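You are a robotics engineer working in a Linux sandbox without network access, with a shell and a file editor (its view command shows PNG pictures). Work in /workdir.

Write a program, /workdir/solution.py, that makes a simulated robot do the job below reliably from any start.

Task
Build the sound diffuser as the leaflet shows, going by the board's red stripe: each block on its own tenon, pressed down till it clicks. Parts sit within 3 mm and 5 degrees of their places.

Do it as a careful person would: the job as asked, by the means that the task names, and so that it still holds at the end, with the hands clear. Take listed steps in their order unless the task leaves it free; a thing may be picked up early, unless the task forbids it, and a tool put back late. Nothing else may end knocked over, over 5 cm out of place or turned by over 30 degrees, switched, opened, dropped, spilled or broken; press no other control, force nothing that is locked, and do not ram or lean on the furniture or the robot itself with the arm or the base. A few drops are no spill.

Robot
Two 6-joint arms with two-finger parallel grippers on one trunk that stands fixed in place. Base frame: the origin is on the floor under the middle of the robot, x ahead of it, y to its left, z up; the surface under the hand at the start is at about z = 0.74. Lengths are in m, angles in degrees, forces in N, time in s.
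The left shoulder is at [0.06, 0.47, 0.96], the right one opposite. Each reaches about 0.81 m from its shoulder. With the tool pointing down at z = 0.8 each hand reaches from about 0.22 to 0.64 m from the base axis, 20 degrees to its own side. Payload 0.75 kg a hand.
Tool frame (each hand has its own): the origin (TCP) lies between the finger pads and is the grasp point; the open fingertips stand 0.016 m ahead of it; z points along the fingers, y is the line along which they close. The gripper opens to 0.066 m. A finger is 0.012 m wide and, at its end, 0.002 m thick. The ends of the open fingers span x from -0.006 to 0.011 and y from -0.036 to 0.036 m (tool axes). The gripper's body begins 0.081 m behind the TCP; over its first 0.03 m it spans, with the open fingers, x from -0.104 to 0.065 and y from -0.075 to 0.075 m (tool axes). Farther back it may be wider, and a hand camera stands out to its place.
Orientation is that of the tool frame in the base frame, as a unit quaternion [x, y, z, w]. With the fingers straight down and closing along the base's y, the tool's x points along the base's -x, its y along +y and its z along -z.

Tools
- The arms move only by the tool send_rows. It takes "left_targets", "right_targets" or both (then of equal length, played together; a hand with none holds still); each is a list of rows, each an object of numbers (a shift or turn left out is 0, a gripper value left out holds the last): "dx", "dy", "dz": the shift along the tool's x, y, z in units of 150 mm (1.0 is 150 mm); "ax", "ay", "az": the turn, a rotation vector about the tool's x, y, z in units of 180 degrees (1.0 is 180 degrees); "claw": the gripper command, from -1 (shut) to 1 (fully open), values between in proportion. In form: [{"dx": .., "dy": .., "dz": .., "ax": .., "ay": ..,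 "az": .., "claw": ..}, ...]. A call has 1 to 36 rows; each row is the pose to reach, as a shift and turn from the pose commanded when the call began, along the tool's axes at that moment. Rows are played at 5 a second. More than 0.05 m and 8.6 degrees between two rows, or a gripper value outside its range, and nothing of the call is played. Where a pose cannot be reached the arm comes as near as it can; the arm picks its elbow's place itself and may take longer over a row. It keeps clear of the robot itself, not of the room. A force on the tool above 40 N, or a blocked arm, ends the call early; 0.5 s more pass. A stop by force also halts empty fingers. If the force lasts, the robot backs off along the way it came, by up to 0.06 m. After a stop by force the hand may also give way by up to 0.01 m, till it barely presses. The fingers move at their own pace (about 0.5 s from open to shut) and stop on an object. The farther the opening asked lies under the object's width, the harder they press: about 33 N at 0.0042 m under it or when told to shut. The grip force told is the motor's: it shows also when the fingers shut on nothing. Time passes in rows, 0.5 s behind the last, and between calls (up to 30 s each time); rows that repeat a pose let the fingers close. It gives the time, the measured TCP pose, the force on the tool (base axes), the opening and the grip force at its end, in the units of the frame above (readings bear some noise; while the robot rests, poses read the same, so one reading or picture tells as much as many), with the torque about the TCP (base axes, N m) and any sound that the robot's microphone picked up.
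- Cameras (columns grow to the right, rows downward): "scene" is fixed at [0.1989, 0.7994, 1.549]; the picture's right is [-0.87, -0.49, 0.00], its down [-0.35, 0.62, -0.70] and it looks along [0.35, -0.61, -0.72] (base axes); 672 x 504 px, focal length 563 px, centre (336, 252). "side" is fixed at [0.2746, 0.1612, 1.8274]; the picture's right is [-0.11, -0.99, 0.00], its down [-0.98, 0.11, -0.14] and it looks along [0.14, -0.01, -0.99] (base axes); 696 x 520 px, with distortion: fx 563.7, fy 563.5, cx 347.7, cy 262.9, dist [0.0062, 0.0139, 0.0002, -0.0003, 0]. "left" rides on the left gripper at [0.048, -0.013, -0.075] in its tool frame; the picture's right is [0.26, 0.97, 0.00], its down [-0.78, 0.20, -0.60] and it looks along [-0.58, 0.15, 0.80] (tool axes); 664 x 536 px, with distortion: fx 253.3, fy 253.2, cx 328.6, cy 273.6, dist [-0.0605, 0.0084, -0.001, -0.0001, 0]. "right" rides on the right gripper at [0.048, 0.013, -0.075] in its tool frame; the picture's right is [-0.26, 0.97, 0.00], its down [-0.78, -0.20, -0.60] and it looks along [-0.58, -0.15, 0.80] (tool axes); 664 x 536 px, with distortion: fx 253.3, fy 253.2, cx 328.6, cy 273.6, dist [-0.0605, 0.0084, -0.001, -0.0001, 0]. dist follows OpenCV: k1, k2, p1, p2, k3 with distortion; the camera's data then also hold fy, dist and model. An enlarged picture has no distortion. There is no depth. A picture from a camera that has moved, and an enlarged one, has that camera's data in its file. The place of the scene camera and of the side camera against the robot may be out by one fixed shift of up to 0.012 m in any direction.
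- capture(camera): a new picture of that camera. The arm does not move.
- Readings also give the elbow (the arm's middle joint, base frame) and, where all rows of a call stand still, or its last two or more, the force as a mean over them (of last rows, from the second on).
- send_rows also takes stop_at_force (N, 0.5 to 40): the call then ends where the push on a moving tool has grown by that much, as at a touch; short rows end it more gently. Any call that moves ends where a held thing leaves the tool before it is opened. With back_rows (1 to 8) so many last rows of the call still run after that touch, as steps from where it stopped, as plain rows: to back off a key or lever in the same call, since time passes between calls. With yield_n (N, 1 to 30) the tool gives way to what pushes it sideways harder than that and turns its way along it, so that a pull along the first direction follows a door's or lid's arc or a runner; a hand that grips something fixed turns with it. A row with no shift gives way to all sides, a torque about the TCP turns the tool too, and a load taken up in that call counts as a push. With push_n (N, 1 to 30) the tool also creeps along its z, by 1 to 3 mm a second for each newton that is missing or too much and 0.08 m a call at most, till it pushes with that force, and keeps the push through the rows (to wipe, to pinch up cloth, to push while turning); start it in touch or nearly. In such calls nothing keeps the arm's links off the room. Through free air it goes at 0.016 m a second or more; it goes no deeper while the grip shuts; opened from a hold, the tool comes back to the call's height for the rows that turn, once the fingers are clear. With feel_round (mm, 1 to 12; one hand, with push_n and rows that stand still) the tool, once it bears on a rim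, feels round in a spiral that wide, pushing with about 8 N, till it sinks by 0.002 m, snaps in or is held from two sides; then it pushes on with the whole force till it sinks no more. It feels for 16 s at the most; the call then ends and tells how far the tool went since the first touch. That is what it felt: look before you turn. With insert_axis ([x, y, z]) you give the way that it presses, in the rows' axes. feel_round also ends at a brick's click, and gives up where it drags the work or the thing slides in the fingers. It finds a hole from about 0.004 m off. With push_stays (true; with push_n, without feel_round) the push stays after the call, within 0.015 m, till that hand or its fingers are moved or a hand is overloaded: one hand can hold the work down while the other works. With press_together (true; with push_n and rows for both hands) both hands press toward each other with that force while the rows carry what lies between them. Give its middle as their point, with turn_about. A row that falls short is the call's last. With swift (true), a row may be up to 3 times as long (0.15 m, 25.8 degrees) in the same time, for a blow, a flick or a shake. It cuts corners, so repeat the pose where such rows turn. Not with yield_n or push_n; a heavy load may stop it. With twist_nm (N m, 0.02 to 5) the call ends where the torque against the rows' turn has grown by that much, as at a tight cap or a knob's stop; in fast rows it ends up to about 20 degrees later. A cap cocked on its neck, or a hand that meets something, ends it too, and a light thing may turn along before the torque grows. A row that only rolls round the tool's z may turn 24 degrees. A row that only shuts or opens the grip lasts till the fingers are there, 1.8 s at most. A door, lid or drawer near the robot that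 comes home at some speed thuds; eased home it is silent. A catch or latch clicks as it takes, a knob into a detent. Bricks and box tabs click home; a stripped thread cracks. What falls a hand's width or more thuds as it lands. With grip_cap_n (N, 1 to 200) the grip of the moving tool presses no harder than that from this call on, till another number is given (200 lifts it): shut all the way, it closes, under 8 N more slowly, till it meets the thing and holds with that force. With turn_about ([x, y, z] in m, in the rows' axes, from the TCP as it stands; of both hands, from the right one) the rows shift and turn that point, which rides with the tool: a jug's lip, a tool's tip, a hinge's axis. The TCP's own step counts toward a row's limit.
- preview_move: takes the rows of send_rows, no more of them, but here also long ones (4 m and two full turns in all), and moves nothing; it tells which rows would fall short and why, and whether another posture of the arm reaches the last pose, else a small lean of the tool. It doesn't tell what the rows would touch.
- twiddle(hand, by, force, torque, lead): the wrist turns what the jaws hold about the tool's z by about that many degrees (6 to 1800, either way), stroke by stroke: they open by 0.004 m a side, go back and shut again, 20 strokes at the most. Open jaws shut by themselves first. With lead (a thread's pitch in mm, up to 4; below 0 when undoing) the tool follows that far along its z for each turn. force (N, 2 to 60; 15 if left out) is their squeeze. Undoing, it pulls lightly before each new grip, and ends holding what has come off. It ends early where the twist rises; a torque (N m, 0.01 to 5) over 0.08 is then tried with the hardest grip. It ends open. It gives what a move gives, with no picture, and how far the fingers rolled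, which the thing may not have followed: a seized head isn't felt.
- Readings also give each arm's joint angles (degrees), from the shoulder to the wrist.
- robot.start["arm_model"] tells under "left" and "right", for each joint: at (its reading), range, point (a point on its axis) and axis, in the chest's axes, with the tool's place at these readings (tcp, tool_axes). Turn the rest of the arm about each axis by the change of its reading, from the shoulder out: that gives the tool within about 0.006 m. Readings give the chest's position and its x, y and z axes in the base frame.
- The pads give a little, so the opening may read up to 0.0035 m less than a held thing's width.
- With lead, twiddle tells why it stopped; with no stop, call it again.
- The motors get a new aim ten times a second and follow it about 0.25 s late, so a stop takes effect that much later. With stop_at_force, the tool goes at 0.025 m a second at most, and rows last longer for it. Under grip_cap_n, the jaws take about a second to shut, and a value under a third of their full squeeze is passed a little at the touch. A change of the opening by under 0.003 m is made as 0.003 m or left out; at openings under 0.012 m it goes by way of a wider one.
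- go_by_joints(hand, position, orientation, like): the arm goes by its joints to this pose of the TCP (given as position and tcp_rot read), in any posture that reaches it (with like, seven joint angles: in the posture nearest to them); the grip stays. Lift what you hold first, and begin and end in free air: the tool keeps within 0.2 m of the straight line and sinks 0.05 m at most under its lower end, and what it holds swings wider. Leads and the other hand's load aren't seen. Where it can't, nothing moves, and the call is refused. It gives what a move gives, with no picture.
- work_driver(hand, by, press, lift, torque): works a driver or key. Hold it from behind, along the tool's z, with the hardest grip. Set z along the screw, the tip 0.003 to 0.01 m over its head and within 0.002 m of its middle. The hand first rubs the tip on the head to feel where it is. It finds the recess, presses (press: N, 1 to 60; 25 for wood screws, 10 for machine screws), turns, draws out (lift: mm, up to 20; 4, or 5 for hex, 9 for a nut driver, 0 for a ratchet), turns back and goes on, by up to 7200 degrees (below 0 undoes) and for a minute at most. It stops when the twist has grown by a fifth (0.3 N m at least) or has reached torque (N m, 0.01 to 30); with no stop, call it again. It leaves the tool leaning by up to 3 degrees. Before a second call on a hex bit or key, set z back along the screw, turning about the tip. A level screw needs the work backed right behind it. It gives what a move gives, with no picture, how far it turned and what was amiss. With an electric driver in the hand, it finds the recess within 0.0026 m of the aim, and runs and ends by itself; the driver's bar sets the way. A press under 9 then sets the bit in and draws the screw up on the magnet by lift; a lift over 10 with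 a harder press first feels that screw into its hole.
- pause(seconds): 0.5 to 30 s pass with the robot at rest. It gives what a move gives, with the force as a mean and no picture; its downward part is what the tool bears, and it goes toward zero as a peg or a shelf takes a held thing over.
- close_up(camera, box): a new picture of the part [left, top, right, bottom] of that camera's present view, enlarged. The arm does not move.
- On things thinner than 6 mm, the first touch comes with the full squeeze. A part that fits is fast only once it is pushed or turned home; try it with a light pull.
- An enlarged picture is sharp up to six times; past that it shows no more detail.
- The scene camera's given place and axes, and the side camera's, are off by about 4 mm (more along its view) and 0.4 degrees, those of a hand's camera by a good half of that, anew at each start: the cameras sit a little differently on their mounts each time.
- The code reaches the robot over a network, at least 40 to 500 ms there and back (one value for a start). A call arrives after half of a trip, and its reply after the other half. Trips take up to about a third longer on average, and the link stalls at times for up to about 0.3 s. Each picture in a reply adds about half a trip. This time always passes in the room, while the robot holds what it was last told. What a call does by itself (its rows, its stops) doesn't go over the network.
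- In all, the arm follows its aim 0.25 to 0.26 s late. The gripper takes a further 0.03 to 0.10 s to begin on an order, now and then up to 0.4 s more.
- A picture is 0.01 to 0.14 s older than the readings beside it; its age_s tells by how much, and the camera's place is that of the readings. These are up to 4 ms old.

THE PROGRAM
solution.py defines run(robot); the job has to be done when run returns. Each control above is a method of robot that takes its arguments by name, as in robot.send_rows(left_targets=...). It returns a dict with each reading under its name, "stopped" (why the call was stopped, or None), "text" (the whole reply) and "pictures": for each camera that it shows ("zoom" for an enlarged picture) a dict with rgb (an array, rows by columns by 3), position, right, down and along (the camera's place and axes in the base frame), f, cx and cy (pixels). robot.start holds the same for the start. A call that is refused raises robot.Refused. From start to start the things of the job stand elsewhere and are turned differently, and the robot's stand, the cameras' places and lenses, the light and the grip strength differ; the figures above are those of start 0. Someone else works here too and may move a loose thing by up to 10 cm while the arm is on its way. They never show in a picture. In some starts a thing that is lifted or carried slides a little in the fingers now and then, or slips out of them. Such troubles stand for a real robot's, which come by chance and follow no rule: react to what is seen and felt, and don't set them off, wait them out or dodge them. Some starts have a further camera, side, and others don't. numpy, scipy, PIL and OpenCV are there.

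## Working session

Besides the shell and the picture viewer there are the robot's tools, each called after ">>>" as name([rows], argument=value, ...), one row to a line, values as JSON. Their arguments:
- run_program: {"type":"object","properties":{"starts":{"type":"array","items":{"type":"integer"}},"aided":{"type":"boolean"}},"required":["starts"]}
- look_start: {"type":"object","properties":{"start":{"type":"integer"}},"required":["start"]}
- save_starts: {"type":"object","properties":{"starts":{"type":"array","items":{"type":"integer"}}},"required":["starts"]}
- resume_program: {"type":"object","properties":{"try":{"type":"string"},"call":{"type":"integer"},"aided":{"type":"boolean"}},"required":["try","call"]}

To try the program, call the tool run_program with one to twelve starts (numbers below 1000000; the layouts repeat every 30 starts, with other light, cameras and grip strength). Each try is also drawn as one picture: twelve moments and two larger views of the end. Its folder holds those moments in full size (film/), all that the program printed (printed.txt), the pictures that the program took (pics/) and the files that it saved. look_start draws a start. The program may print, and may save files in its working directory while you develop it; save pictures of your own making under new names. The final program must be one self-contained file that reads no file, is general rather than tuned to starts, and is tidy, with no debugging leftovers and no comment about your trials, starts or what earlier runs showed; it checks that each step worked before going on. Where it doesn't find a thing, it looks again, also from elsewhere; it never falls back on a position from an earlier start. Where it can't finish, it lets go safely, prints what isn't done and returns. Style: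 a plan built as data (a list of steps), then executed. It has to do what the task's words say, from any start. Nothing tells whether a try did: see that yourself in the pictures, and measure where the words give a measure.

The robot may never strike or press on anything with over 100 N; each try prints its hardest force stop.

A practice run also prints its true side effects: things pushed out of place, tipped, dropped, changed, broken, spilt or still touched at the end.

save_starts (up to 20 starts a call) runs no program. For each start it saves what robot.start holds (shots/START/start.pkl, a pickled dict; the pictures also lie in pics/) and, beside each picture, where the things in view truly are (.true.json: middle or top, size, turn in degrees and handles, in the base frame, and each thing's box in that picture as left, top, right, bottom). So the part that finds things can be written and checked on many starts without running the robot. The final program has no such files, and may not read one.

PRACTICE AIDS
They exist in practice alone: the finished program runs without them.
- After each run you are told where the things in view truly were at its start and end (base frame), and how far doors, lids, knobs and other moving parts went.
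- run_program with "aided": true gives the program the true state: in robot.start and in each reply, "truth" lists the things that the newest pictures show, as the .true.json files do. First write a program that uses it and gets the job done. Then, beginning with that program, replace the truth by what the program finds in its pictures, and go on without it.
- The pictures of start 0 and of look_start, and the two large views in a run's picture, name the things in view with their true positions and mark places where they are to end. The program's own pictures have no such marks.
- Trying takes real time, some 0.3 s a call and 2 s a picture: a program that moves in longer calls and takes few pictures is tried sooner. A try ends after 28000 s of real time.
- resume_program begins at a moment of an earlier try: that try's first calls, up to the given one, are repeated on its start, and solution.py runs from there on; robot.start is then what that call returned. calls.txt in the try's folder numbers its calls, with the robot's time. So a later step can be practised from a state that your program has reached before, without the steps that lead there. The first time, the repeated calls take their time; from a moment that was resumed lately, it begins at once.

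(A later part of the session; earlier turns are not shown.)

```bash
cd /workdir && cat src/52_leaflet.py src/55_blocks.py src/60_ground.py
```

```text
# ---------------------------------------------------------------- reading the leaflet

PRINT_TONES = {  # light, warmth and greenness against the paper's
    None: (-0.65, 0.0, 0.0),
    "cream": (-0.29, 0.27, 0.06),
    "teal": (-0.72, -0.43, 0.2),
    "orange": (-0.63, 0.79, -0.04),
    "black": (-1.02, 0.0, 0.0),
}


def squares_on_paper(view):
    """The corners of each dark four-sided patch that bright paper surrounds."""
    light, warm, _ = cv2.split(view.tone)
    for paper_level in (-0.1, 0.0, 0.1, 0.2, 0.35, 0.5):
        inked = ((light < paper_level) | (abs(warm - 0.15) > 0.18)).astype(np.uint8)
        inked = cv2.morphologyEx(inked, cv2.MORPH_OPEN, np.ones((5, 5), np.uint8))
        for outline in cv2.findContours(inked, cv2.RETR_LIST, cv2.CHAIN_APPROX_NONE)[0]:
            if not 1000 < -cv2.contourArea(outline, True) < 40000:
                continue
            hull = cv2.convexHull(outline)
            corners = cv2.approxPolyDP(hull, 0.04 * cv2.arcLength(hull, True), True)[:, 0]
            points, lines = outline[:, 0].astype(np.float32), []
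            for a, b in zip(corners, np.roll(corners, -1, 0)):
                along, across = np.array([b - a, (b - a)[::-1] * (1, -1)]) @ (points - a).T / norm(b - a) ** 2
                side = points[(abs(along - 0.5) < 0.38) & (abs(across) < 0.15)]
                if len(side) > 5:
                    dx, dy, x, y = cv2.fitLine(side, cv2.DIST_HUBER, 0, 0.01, 0.01)[:, 0]
                    lines.append(np.cross((x, y, 1), (dx, dy, 0)))
            if len(lines) == len(corners) == 4:
                meets = np.cross(np.roll(lines, 1, 0), lines)
                yield meets[:, :2] / (meets[:, 2:] + 1e-9)


def read_leaflet(view):
    """The pattern in the leaflet's view from above, or None where the picture does not show it plainly."""
    outline = np.float32([(-100, 100), (100, 100), (100, -112), (-100, -112)]) * MM
    patch = np.array(list(itertools.product((-7 * MM, 0, 7 * MM), repeat=2)))
    cells = np.array([Board.spot(cell)[:2] + patch for cell in CELLS])
    stripe = STRIPE_MIDDLE[:2] + np.linspace((-0.08, 0), (0.08, 0), 9)[:, None] + patch[3:6] / 2
    margin = np.linspace(outline, np.roll(outline, -1, 0), 8) * 1.1
    palette = np.array(list(PRINT_TONES.values()))
    best = (0.12, None)
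    for corners, quarter in itertools.product(squares_on_paper(view), range(4)):
        H = cv2.getPerspectiveTransform(outline, np.roll(corners, quarter, 0).astype(np.float32))
        paper, red, inks = (sample(view.tone, cv2.perspectiveTransform(p, H)) for p in (margin, stripe, cells))
        paper = np.median(paper, axis=(0, 1))
        if (red - paper)[..., 2].min(1).max() > -0.05:
            continue
        inks = (inks - paper) / max(np.ptp(np.percentile(inks[..., 1], [8, 92])) / 1.22, 0.5)
        for _ in range(3):  # takes out the shade that the print lies in
            misses = norm(inks[:, :, None] - palette).mean(1)
            inks -= np.median(inks.mean(1) - palette[misses.argmin(1)], axis=0)
        kinds = [list(PRINT_TONES)[i] for i in misses.argmin(1)]
        nearest, second = np.sort(misses).T[:2]
        if np.all(nearest < 0.55 * second) and set(kinds) >= set(HEIGHTS) and nearest.mean() < best[0]:
            best = (nearest.mean(), {cell: kind for cell, kind in zip(CELLS, kinds) if kind})
    return best[1]


# ---------------------------------------------------------------- finding blocks

LYING = rot_y(np.pi / 2)


def face_points(block, axis, sign, inset=4 * MM, count=5):
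    """A grid of points on one of the block's faces."""
    half = block.box().half
    spans = [[sign * h] if i == axis else np.linspace(inset - h, h - inset, count) for i, h in enumerate(half)]
    return apply(block.pose, list(itertools.product(*spans)))


def top_points(block):
    axis = np.argmax(abs(block.pose[2, :3]))
    return face_points(block, axis, np.sign(block.pose[2, axis]))


def slid(image, dx, dy):
    return cv2.warpAffine(image, np.array([[1.0, 0, -dx], [0, 1.0, -dy]]), image.shape[::-1])


def block_candidates(view, centre, radius, floor):
    """(score, block) for rectangles of the right colour and size at the heights of the blocks' upper faces."""
    step = 2.5 * MM
    size = int(2 * radius / step)
    levels = [(height, [(kind, SIDE, np.eye(3))]) for kind, height in HEIGHTS.items()]
    levels.append((SIDE, [(kind, height, LYING) for kind, height in HEIGHTS.items()]))
    found = []
    for rise, shapes in levels:
        best = {kind: np.zeros((2, size, size), np.float32) for kind, _, _ in shapes}
        for yaw in np.arange(0, 90, 6) * DEG:
            plane = frame(rot_z(yaw), (*centre[:2], floor + rise))
            tone = view.rectified(view.tone, plane, step, size)
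            walls = []
            for dx, dy in ((1, 0), (0, 1)):
                change = cv2.blur(cv2.Sobel(tone, -1, dx, dy, ksize=1), (1 + 9 * dy, 1 + 9 * dx))
                power = cv2.transform(change * change, EDGE_WEIGHTS[None] ** 2)
                walls.append(cv2.log(power / (power + 0.22**2) + 0.03))
            for kind, length, posture in shapes:
                colour = view.rectified(view.likeness(kind), plane, step, size)
                for quarter in range(1 + (length != SIDE)):
                    x, y = np.roll([length, SIDE], quarter) / step / 2
                    fill = cv2.blur(colour, (int(2 * x) - 2, int(2 * y) - 2))
                    if fill.max() < 0.5:
                        continue
                    sides = slid(walls[0], x, 0) + slid(walls[0], -x, 0) + slid(walls[1], 0, y) + slid(walls[1], 0, -y)
                    score = cv2.exp(sides / 4) * ramp(fill, 0.35, 0.85)
                    back = cv2.getRotationMatrix2D((size // 2, size // 2), -yaw / DEG, 1)
                    score = cv2.warpAffine(score, back, (size, size), flags=cv2.INTER_NEAREST)
                    better = score > best[kind][0]
                    best[kind][0][better], best[kind][1][better] = score[better], yaw + quarter * np.pi / 2
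        for kind, _, posture in shapes:
            score, yaws = best[kind]
            for i, j in np.argwhere((score > 0.3) & (score == cv2.dilate(score, np.ones((7, 7))))):
                xy = centre[:2] + (np.array([j, i]) - size // 2) * step
                if np.all((xy > WORKSPACE[0]) & (xy < WORKSPACE[1])):
                    found.append((score[i, j], Block(kind, frame(rot_z(yaws[i, j]) @ posture, (*xy, floor + rise / 2)))))
    return sorted(found, key=lambda item: -item[0])


def looks_right(view, block, others):
    """From 0 to 1: whether the upper face is of one even, fitting colour and the other faces suit it."""
    points = np.delete(top_points(block), [6, 7, 8, 11, 12, 13, 16, 17, 18], 0)
    rim = view.pixels(points)
    light = sample(view.tone, rim)[:, 0]
    plane = np.c_[points[:, :2] - block.at[:2], np.ones(len(points))]
    uneven = np.std(light - 0.7 * plane @ np.linalg.lstsq(plane, light, rcond=None)[0])
    merit = ramp(uneven, 0.16, 0.06) * ramp(sample(view.likeness(block.kind), rim).mean(), 0.3, 0.75)
    if block.kind == "cream":
        around = view.pixels(points.mean(0) + 1.8 * (points - points.mean(0)))
        merit *= ramp(np.median(light - sample(view.tone, around)[:, 0]), 0.05, 0.2)
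    flanks = []
    for axis, sign in itertools.product(range(3), (-1, 1)):
        face, normal = face_points(block, axis, sign), block.pose[:3, axis] * sign
        sight = view.eye - face.mean(0)
        if normal[2] < 0.7 and normal @ sight > 0.2 * norm(sight):
            flanks += list(face[view.sees(face) & ~hidden(view.eye, face, others, 2 * MM)])
    if len(flanks) > 8:
        pixels = view.pixels(np.array(flanks))
        colour = sample(view.likeness("wood" if block.kind == "cream" else block.kind), pixels).mean()
        shade = np.median(light) - np.median(sample(view.tone, pixels)[:, 0])
        merit *= ramp(colour, -0.2, 0.5) * ramp(shade, -0.25, 0.15)
    return merit


def settle_ends(view, block, others=()):
    """Looks for the socket in the end that faces the camera, and turns the block's z to suit."""
    for sign in (-1, 1):
        sight = view.eye - apply(block.pose, (0, 0, sign * block.height / 2))
        middle, rim = face_points(block, 2, sign, 12 * MM), face_points(block, 2, sign, 4 * MM, 2)
        facing = sign * block.pose[:3, 2] @ sight / norm(sight)
        points = np.vstack([middle, rim])
        if facing < 0.35 or facing * view.f / norm(sight) < 400 or not view.sees(points).all() or hidden(view.eye, points, others).any():
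            continue
        shade = np.median(sample(view.tone, view.pixels(rim))[:, 0]) - np.percentile(sample(view.tone, view.pixels(middle))[:, 0], 30)
        if shade > 0.22 or shade < 0.12:
            if (shade > 0.22) == (sign > 0):
                block.pose = block.pose @ frame(rot_y(np.pi))
            block.ends_known = True
        return


def overlap(one, other):
    """Whether two boxes take up much the same room."""
    inner = [np.vstack([apply(b.pose, CORNERS * (b.half - 6 * MM)), b.pose[:3, 3]]) for b in (one, other)]
    return any(np.all(abs(apply(inv(b.pose), p)) < b.half, axis=1).any() for b, p in zip((other, one), inner))


def clash(view, one, other):
    """Whether the two cannot both be what the picture shows."""
    if norm(one.at - other.at) > 0.16:
        return False
    covered = max(hidden(view.eye, top_points(a), [b.box()]).mean() for a, b in ((one, other), (other, one)))
    return covered > 0.3 or overlap(one.box(), other.box())


def plain_to_see(view, block, others):
    top, sight = top_points(block), view.eye - block.at
    return view.sees(top).all() and sight[2] > 0.5 * norm(sight) and hidden(view.eye, top, others).mean() < 0.2


def nearest_turn(R, target):
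    """R turned by quarters about its own axes to lie nearest the target."""
    relative = R.T @ target
    turns = Rotation.create_group("O").as_matrix()
    return R @ turns[np.argmax((turns * relative).sum((1, 2)))]


def at_rest(block, floor):
    """The block's pose, set flat on the floor if that is how it nearly lies."""
    R = block.pose[:3, :3]
    axis = np.argmax(abs(R[2]))
    up, rise = R[:, axis] * np.sign(R[2, axis]), block.box().half[axis]
    if up[2] < np.cos(6 * DEG) or abs(block.at[2] - rise - floor) > 8 * MM:
        return block.pose
    return frame(rot(np.cross(up, (0, 0, 1))) @ R, (*block.at[:2], floor + rise))


def refit(view, block, others, ground):
    """The block as the picture shows it near where it is thought to be."""
    others = [box for box in others if norm(box.pose[:3, 3] - block.at) < 0.2]
    reach = np.clip(2.5 * MM * view.f / norm(view.eye - block.at), 3, 7)
    guess = at_rest(block, ground.floor_at(block.at))
    doubt = spread(4, 3, 3, 5) if guess is block.pose else spread(4, 1.5, 0.4, 5)
    found = fit(view, BLOCK_EDGES[block.kind], guess, doubt, others, reach=reach, faint=0.1)
    seen = block.placed(found.pose)
    seen.merit = ramp(found.support, 0.3, 0.8) * looks_right(view, seen, others)
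    return seen


def find_blocks(view, centre, radius, known, ground, floor=TABLE + 2 * MM):
    """The loose blocks that show within the radius; known are the boxes of things already accounted for."""
    rivals = []
    for score, block in block_candidates(view, centre, radius, floor):
        free = not any(overlap(block.box(), box) for box in known if norm(box.pose[:3, 3] - block.at) < 0.2)
        if free and plain_to_see(view, block, known) and looks_right(view, block, known) > 0.05:
            rivals.append((score, block))
    chosen = []
    for _ in range(2):  # the second time round, the blocks first chosen may hide parts of others
        ranked = []
        for score, rough in rivals[:40]:
            block = refit(view, rough, [*known, *(b.box() for b in chosen if not clash(view, b, rough))], ground)
            block.merit *= np.sqrt(score)
            ranked.append((block, score, rough))
        ranked.sort(key=lambda item: -item[0].merit)
        rivals, chosen = [(score, rough) for block, score, rough in ranked if block.merit > 0.08], []
        for block, _, _ in ranked:
            if block.merit > 0.4 and not any(clash(view, block, b) for b in chosen):
                chosen.append(block)
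    return chosen


# ---------------------------------------------------------------- what stands in the way

AREA = np.array([[0.0, -0.7], [0.9, 1.0]])
GRAIN = 2.5 * MM
CLUTTER_TOP = TABLE + 0.1


def disc(radius):
    size = 2 * int(round(radius / GRAIN)) + 1
    return cv2.getStructuringElement(cv2.MORPH_ELLIPSE, (size, size))


def paint(image, box, value):
    corners = (box.corners()[:, :2] - AREA[0]) / GRAIN
    cv2.fillConvexPoly(image, cv2.convexHull(np.round(corners[:, ::-1] * 8).astype(np.int32)), float(value), shift=3)


def looked_up(image, points):
    places = np.clip(np.round((points[..., :2] - AREA[0]) / GRAIN).astype(int), 0, np.subtract(image.shape, 1))
    return image[places[..., 0], places[..., 1]]


class Ground:
    """The table as the pictures so far show it: bare, covered by a tray, or by something unknown."""

    def __init__(self):
        self.grid = level_grid(TABLE, GRAIN, AREA)
        self.inside = np.all((self.grid[..., :2] > WORKSPACE[0]) & (self.grid[..., :2] < WORKSPACE[1]), axis=2)
        self.votes = np.zeros((3, *self.inside.shape), np.float32)  # all, for bare table, for wood
        self.heights = np.full(self.inside.shape, CLUTTER_TOP, np.float32)

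    def note(self, view, boxes):
        """Takes in a picture; boxes are the known things, which hide the table behind them."""
        clear = view.clear.copy()
        for box in boxes:
            view.cover(clear, Box(box.pose, box.half + 4 * MM).corners(), 0, 3)
        pixels, sight = view.pixels(self.grid), view.eye - self.grid
        weight = sample(clear, pixels, 0) * ramp(sight[..., 2] / norm(sight), 0.45, 0.9) * self.inside
        self.votes *= 1 - 0.6 * weight
        self.votes += weight * np.array([weight * 0 + 1, *(sample(view.likeness(name), pixels) for name in ("table", "wood"))])
        self.judge(boxes)

    def judge(self, boxes):
        seen = self.votes[0] > 0.05
        bare, wood = seen & (self.votes[1:] > 0.5 * self.votes[0])
        wood = cv2.morphologyEx(wood.astype(np.uint8), cv2.MORPH_OPEN, disc(3 * MM))
        trays, known = np.zeros_like(wood), np.zeros_like(wood)
        for outline in cv2.findContours(wood, cv2.RETR_EXTERNAL, cv2.CHAIN_APPROX_SIMPLE)[0]:
            if cv2.contourArea(outline) * GRAIN**2 > 0.08**2:
                cv2.fillConvexPoly(trays, cv2.convexHull(outline), 1)
        for box in boxes:
            paint(known, box, 1)
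        explained = (trays | cv2.dilate(known, disc(40 * MM))) > 0
        unknown = cv2.morphologyEx((~bare & ~explained).astype(np.uint8), cv2.MORPH_OPEN, disc(22 * MM))
        clutter = cv2.morphologyEx(unknown & seen, cv2.MORPH_OPEN, disc(22 * MM))
        unknown |= cv2.dilate(clutter, disc(40 * MM)) & ~explained
        floors = cv2.erode(trays, disc(15 * MM))
        self.heights = np.select([unknown > 0, floors > 0, trays > 0], [CLUTTER_TOP, TRAY_FLOOR, TRAY_RIM], TABLE).astype(np.float32)

    def floor_at(self, point):
        return TRAY_FLOOR if TABLE + MM < looked_up(self.heights, point) < TRAY_RIM + MM else TABLE


class Relief:
    """The height of everything on the table, for keeping the hands clear of it."""

    def __init__(self, ground, boxes):
        heights = ground.heights.copy()
        for box in sorted(boxes, key=lambda box: box.corners()[:, 2].max()):
            paint(heights, box, box.corners()[:, 2].max())
        self.widened = {0: np.maximum(heights, ground.heights)}

    def rise(self, points, margin):
        """How far each point must go up to clear everything that is within the margin sideways."""
        if margin not in self.widened:
            self.widened[margin] = cv2.dilate(self.widened[0], disc(margin))
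        return looked_up(self.widened[margin], points) - points[..., 2]
```

```bash
cd /workdir && cat src/65_planning.py src/70_bench.py
```

```text
# ---------------------------------------------------------------- planning grasps

PAD = np.array([3, 0, 8]) * MM  # the middle of the finger pads, in tool axes
TIP = np.array([4, 0, 16]) * MM  # the middle of the shut fingertips
QUARTERS = np.array([frame(rot_z(k * np.pi / 2)) for k in range(4)])
FITTING_LEAN = 21 * DEG  # the most that the tool leans while it fits a block


@dataclass
class Grasp:
    arm: Arm
    hold: np.ndarray  # the block's pose in tool axes
    opening: float
    cost: float


def lean_of(M):
    return np.arccos(np.clip(-M[..., 2, 2], -1, 1))


def working_effort(arm, M, headroom=70 * MM):
    """The effort of working at a pose, which the hand comes down to from above."""
    return np.maximum(arm.links.effort(M), 0.5 * arm.links.effort(raised(M, headroom))) + (lean_of(M) / (25 * DEG)) ** 2


def elbow_room(relief, M, width):
    """The opening, and the cost of the room that is left round the fingers, for a thing of this width at the pose."""
    if relief.rise(apply(M, BODY_POINTS), 15 * MM).max() < -6 * MM:
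        for play, margin, cost in ((15, 12.5, 0), (11, 10, 0.3), (8, 7.5, 0.8), (6, 5, 2), (5, 2.5, 4), (4, 0, 8)):
            opening = min(width + 2 * play * MM, FULL_OPENING)
            if relief.rise(apply(M, finger_points(opening)), margin * MM).max() < 1.5 * MM:
                return opening, cost
    return None, np.inf


def holds_on(block, leans):
    """The block's poses in tool axes for grasps from above on two opposite flanks."""
    holds, half = [], block.box().half
    for y in (*np.eye(3)[:2], *-np.eye(3)[:2]):
        x = np.cross(block.pose[2, :3], y)
        if norm(x) < 0.8:
            continue
        R = np.stack([x / norm(x), y, np.cross(x / norm(x), y)], 1)
        top = 1 / np.max(abs(R[:, 2]) / half)
        on_end = abs(R[2, 2]) > 0.7
        anchor = -R[:, 2] * (top - min((7 if on_end else 12) * MM, 2 * top - 19 * MM))
        for along, lean in itertools.product([0] if on_end else [0, half[2] - 12 * MM], leans):
            S = R @ rot_y(-lean)
            holds.append(inv(frame(S, anchor + (0, 0, along) - S @ PAD)))
    return np.array(holds).reshape(-1, 4, 4)


def grasps_on(block, arm, relief, most_lean):
    """The grasps that the arm can reach and has room for, the best first."""
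    leans = np.arange(-60, 61, 5) * DEG
    holds = holds_on(block, leans[abs(leans) < most_lean])
    poses = block.pose @ np.linalg.inv(holds)
    grasps = []
    for hold, M, effort in zip(holds, poses, working_effort(arm, poses)):
        if effort < np.inf:
            opening, cost = elbow_room(relief, M, SIDE)
            if opening:
                grasps.append(Grasp(arm, hold, opening, effort + cost))
    return sorted(grasps, key=lambda grasp: grasp.cost)


def headroom_over(board, cell):
    """How high a block's foot has to be to pass over the cell's tenon and its neighbours."""
    beside = [HEIGHTS[board.pattern[c]] for c in board.filled if np.abs(np.subtract(c, cell)).max() == 1]
    return max([TENON_HEIGHT, *beside])


def plan_fitting(arm, hold, board, cell, relief):
    """(cost, quarter turn, opening to let go with) for setting a block that is held like this on the cell."""
    poses = board.seat(cell).pose @ QUARTERS @ inv(hold)
    offsets = apply(board.pose, [board.spot(c) for c in board.pattern]) - apply(board.pose, board.spot(cell))
    options = [(np.inf, None, None)]
    for M, quarter, effort in zip(poses, QUARTERS, working_effort(arm, poses, headroom_over(board, cell) + 25 * MM)):
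        if effort < np.inf:
            behind = offsets @ M[:3, 0]
            landmarks = np.sum((behind > 10 * MM) & (behind < 85 * MM)) + 0.4 * np.sum(abs(behind) < 10 * MM)
            opening, cost = elbow_room(relief, M, SIDE)
            options.append((effort + 0.3 * cost + 4 / (1 + landmarks), quarter, opening))
    return min(options, key=lambda option: option[0])


def free_spots(relief, margin):
    """Points on the bare table with nothing within the margin."""
    spots = level_grid(TABLE, 20 * MM).reshape(-1, 3)
    return spots[relief.rise(spots, margin) < MM]


def next_grasp_effort(block, poses, arms):
    """For a block put down in each of the poses, the effort of the grasp that would come next."""
    sample_block = block.placed(poses[0])
    if sample_block.upright:
        holds, arms = holds_on(sample_block, np.arange(0, FITTING_LEAN, 5 * DEG)), [arms["left"]]
    else:
        holds, arms = holds_on(sample_block, np.array([-45, 45]) * DEG), arms.values()
        holds = holds[holds[:, 2, 2] < 0]
    tools = poses[:, None] @ np.linalg.inv(holds)
    return np.min([working_effort(arm, tools).min(1) for arm in arms], axis=0)


def put_downs(block, grasps, face, arms, relief):
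    """Yields (grasp, pose) for putting the block on the bare table on this face, the best first."""
    grasps = [grasp for grasp in grasps if grasp.hold[2, :3] @ face > np.cos(57 * DEG)][:12]
    if not grasps:
        return
    across = np.roll(abs(face), 1)
    flat, rise = np.array([across, np.cross(-face, across), -face]), abs(face) @ block.box().half
    size = norm(block.box().half * (1 - abs(face)))
    for margin in (size + 40 * MM, size + 25 * MM, size + 10 * MM):
        spots = free_spots(relief, margin)
        spots = spots[np.argsort(norm(spots - block.at))]
        yaws = np.arange(0, 360, 15) * DEG
        poses = np.array([frame(rot_z(yaw) @ flat, spot + (0, 0, rise)) for spot in spots[:240] for yaw in yaws])
        if len(poses) == 0:
            continue
        onward = next_grasp_effort(block, poses, arms) + 5 * norm(poses[:, :3, 3] - block.at)
        costs = np.array([grasp.cost + working_effort(grasp.arm, poses @ inv(grasp.hold), 40 * MM) + onward for grasp in grasps])
        for index in np.argsort(costs, axis=None)[:600]:
            i, j = np.unravel_index(index, costs.shape)
            if costs[i, j] < np.inf and elbow_room(relief, poses[j] @ inv(grasps[i].hold), SIDE)[1] < 1:
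                yield grasps[i], poses[j]


SOCKET_DOWN = [np.array([0.0, 0, -1])]
FLANK_DOWN = [*np.eye(3)[:2], *-np.eye(3)[:2]]


def plan_move(block, arms, relief, grasps=None, faces=SOCKET_DOWN + FLANK_DOWN):
    """(grasp, pose) that brings the block nearer to standing upright where the left arm can take it, or None."""
    if grasps is None:
        grasps = [grasp for arm in arms.values() for grasp in grasps_on(block, arm, relief, 58 * DEG)]
    grasps = sorted(grasps, key=lambda grasp: grasp.cost)
    for face in sorted(faces, key=lambda face: (face[2], block.pose[2, :3] @ face)):
        if face[2] and not (block.ends_known or block.upright):
            continue
        for grasp, pose in itertools.islice(put_downs(block, grasps, face, arms, relief), 0, 60, 6):
            there = block.placed(pose)
            if there.upright and grasps_on(there, arms["left"], relief, FITTING_LEAN):
                return grasp, pose
            if not there.upright and plan_move(Block(block.kind, pose, True), arms, relief, faces=SOCKET_DOWN):
                return grasp, pose
    return None


def plan_drag(board, arm, relief):
    """The shift along the table that brings all the board's cells within the arm's easy reach."""
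    outline = np.array([(-1, -1, -1), (1, -1, -1), (1, 1, -1), (-1, 1, -1)]) * board.slab().half
    outline = apply(board.slab().pose, np.linspace(outline, np.roll(outline, -1, 0), 12).reshape(-1, 3)) + (0, 0, 3 * MM)
    cells = apply(board.pose, [board.spot(cell) for cell in board.pattern if cell not in board.filled])
    shifts = level_grid(0, 10 * MM, np.array([[-0.3, -0.1], [0.1, 0.2]])).reshape(-1, 3)
    swept = outline + shifts[:, None, None] * np.linspace(0, 1, 13)[:, None, None]
    rubbing = np.clip(relief.rise(swept, 0) / (10 * MM), 0, 3).sum(2)
    crowding = (relief.rise(swept[:, -1], 12.5 * MM) > 0).sum(1)
    reach = norm((cells + shifts[:, None] - arm.links.shoulder)[..., :2]).max(1)
    stretch = np.maximum(reach - EASY_REACH, 0) / (10 * MM)
    costs = stretch**2 + 3 * np.maximum(rubbing - rubbing[:, :1], 0).sum(1) + 4 * crowding + 3 * norm(shifts)
    return shifts[np.argmin(costs)]


EASY_REACH = 0.51


# ---------------------------------------------------------------- looking and moving about

LOOKOUTS = [np.array([x, y, TABLE + 30 * MM]) for y in (0.58, 0.33, 0.08, -0.17) for x in (0.30, 0.47, 0.62)]


def upper_hull(values):
    """The indices at which a string drawn tight over the values touches them."""
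    hull = []
    for i, value in enumerate(values):
        while len(hull) > 1 and (values[hull[-1]] - values[hull[-2]]) * (i - hull[-2]) <= (value - values[hull[-2]]) * (hull[-1] - hull[-2]) + 1e-9:
            hull.pop()
        hull.append(i)
    return hull


class Bench:
    """What the robot knows of the table, with the looks and moves that all steps share."""

    def __init__(self, robot):
        self.robot = robot
        self.arms = {side: Arm(robot, side) for side in ("left", "right")}
        self.calibrated, self.parked = [], []
        self.ground, self.board, self.blocks = Ground(), None, []

    def boxes(self, *but):
        """All known things but these blocks, cells or the whole board."""
        boxes = [block.box() for block in self.blocks if block not in but]
        if self.board and self.board not in but:
            boxes += [self.board.slab(), *(self.board.part(cell) for cell in self.board.pattern if cell not in but)]
        return boxes

    def relief(self, *but):
        return Relief(self.ground, self.boxes(*but))

    def travel(self, arm, goal):
        """Takes the hand to the goal, over whatever stands on the way."""
        for other in self.arms.values():
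            if other is not arm:
                self.park(other)
        if arm in self.parked:
            self.parked.remove(arm)
        self.cross(arm, goal)

    def cross(self, arm, goal):
        way = np.array([arm.pose, *(arm.links.pose(q + arm.offsets) for q in arm.route([goal], 10 * MM))])
        points = apply_each(way, hand_points(arm.width, arm.held))
        rise = np.maximum(self.relief().rise(points, 17.5 * MM).max(1) + 20 * MM, 0)
        if rise[0] > 8 * MM:
            arm.move(raised(way[0], rise[0]), stride=25 * MM)
        arm.move(*(raised(way[i], rise[i]) for i in upper_hull(rise)[1:]))
        if rise[-1] > 3 * MM:
            arm.move(goal, stride=20 * MM)

    def park(self, arm):
        if arm not in self.parked:
            self.cross(arm, tool_down(arm.links.shoulder + (0.24, 0, 0.04), 0))
            self.parked.append(arm)

    def above(self, arm, M, least, margin=10 * MM):
        """The pose raised by at least so much, and as far as the hand needs to be clear of everything."""
        rise = self.relief().rise(apply(M, hand_points(arm.opening, arm.held)), margin).max()
        return raised(M, max(least, rise + 10 * MM))

    def look(self, arm):
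        picture = self.robot.capture(camera=arm.side)["pictures"][arm.side]
        arm.sharpen(camera_pose(picture) @ inv(arm.mount_as_told), 0.15 * DEG)
        fingers = [apply(arm.pose, finger_corners(arm.width, sign)) for sign in (-1, 1)]
        return View(picture, arm.pose @ arm.mount, fingers)

    def look_at(self, arm, point, distance, turn=0.0, least_lean=0.0):
        """A picture of the point from the arm's camera, or None where the arm cannot get one."""
        M = arm.outlook(point, distance, turn, least_lean)
        if M is None:
            return None
        if arm.opening < FULL_OPENING:
            self.travel(arm, self.above(arm, arm.pose, 0))
            arm.grip(FULL_OPENING)
        self.travel(arm, self.above(arm, M, 0, 17.5 * MM))
        return self.look(arm)

    def nearest_arms(self, point):
        return sorted(self.calibrated, key=lambda arm: norm(point - arm.links.shoulder))

    def follow_board(self, view, others=(), wide=False):
        """The board as the picture shows it near where it was, or None; wide searches the whole table."""
        others = [*others, *self.boxes(self.board)]
        reach = np.clip(3 * MM * view.f / (view.eye[2] - BOARD_TOP), 3, 6)
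        guesses = [search_board(view, self.board)[0]] if wide else []
        guesses += [nudged(self.board.pose, np.r_[x, y, 0, 0, 0, 0] * 4 * MM) for x in (0, -1, 1) for y in (0, -1, 1)]
        best = None
        for guess in guesses:
            found = fit_board(view, self.board, guess, spread(4, 2, 0.7, 1.5), others, reach)
            if found.seen > 150 and found.support > (best.support if best else 0.45):
                best = found
            if best and best.support > 0.7:
                break
        if best:
            self.board.pose = level(best.pose, BOARD_TOP)
        return best

    def note_blocks(self, view, centre, radius):
        """Brings the list of loose blocks, and the map of the table, up to date from a picture."""
        doubted = []
        for block in sorted(self.blocks, key=lambda block: norm(block.at - view.eye)):
            others = self.boxes(block, *doubted)
            if norm((block.at - centre)[:2]) < radius and plain_to_see(view, block, others):
                seen = refit(view, block, others, self.ground)
                block.merit = (block.merit + seen.merit) / 2
                if seen.merit > 0.4:
                    block.pose = seen.pose
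                else:
                    doubted.append(block)
        for new in find_blocks(view, centre, radius, self.boxes(*doubted), self.ground):
            rivals = [old for old in doubted if clash(view, old, new)]
            self.blocks = [block for block in self.blocks if block not in rivals] + [new]
            for old in rivals:
                doubted.remove(old)
                R = nearest_turn(new.pose[:3, :3], old.pose[:3, :3])
                if old.kind == new.kind and abs(R[:, 2] @ new.pose[:3, 2]) > 0.9 and norm(old.at - new.at) < 15 * MM:
                    old.pose, old.merit, self.blocks[-1] = frame(R, new.at), new.merit, old
        self.blocks = [block for block in self.blocks if block not in doubted or block.merit > 0.3]
        for block in self.blocks:
            if block not in doubted and not block.ends_known and norm((block.at - centre)[:2]) < radius:
                settle_ends(view, block, self.boxes(block))
        self.ground.note(view, self.boxes())

    def survey(self, point, distance=0.3, turn=0.0):
        for arm in self.nearest_arms(point):
            view = self.look_at(arm, point, distance, turn)
            if view:
                return self.note_blocks(view, point, 0.24)

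    def missing(self):
        """The kinds of which fewer loose blocks are known than the board still needs."""
        needed = [kind for cell, kind in self.board.pattern.items() if cell not in self.board.filled]
        return [kind for kind in HEIGHTS if sum(block.kind == kind for block in self.blocks) < needed.count(kind)]

    def take_stock(self, near):
        """Looks round, first near the point, till every block that is still needed is accounted for."""
        near = np.array([*np.clip(near[:2], *WORKSPACE), TABLE + 30 * MM])
        points = [near, *sorted(LOOKOUTS, key=lambda point: norm(point - near))]
        for turn, point in itertools.product((0, 90 * DEG), points):
            self.survey(point, turn=turn)
            if not self.missing():
                return
```

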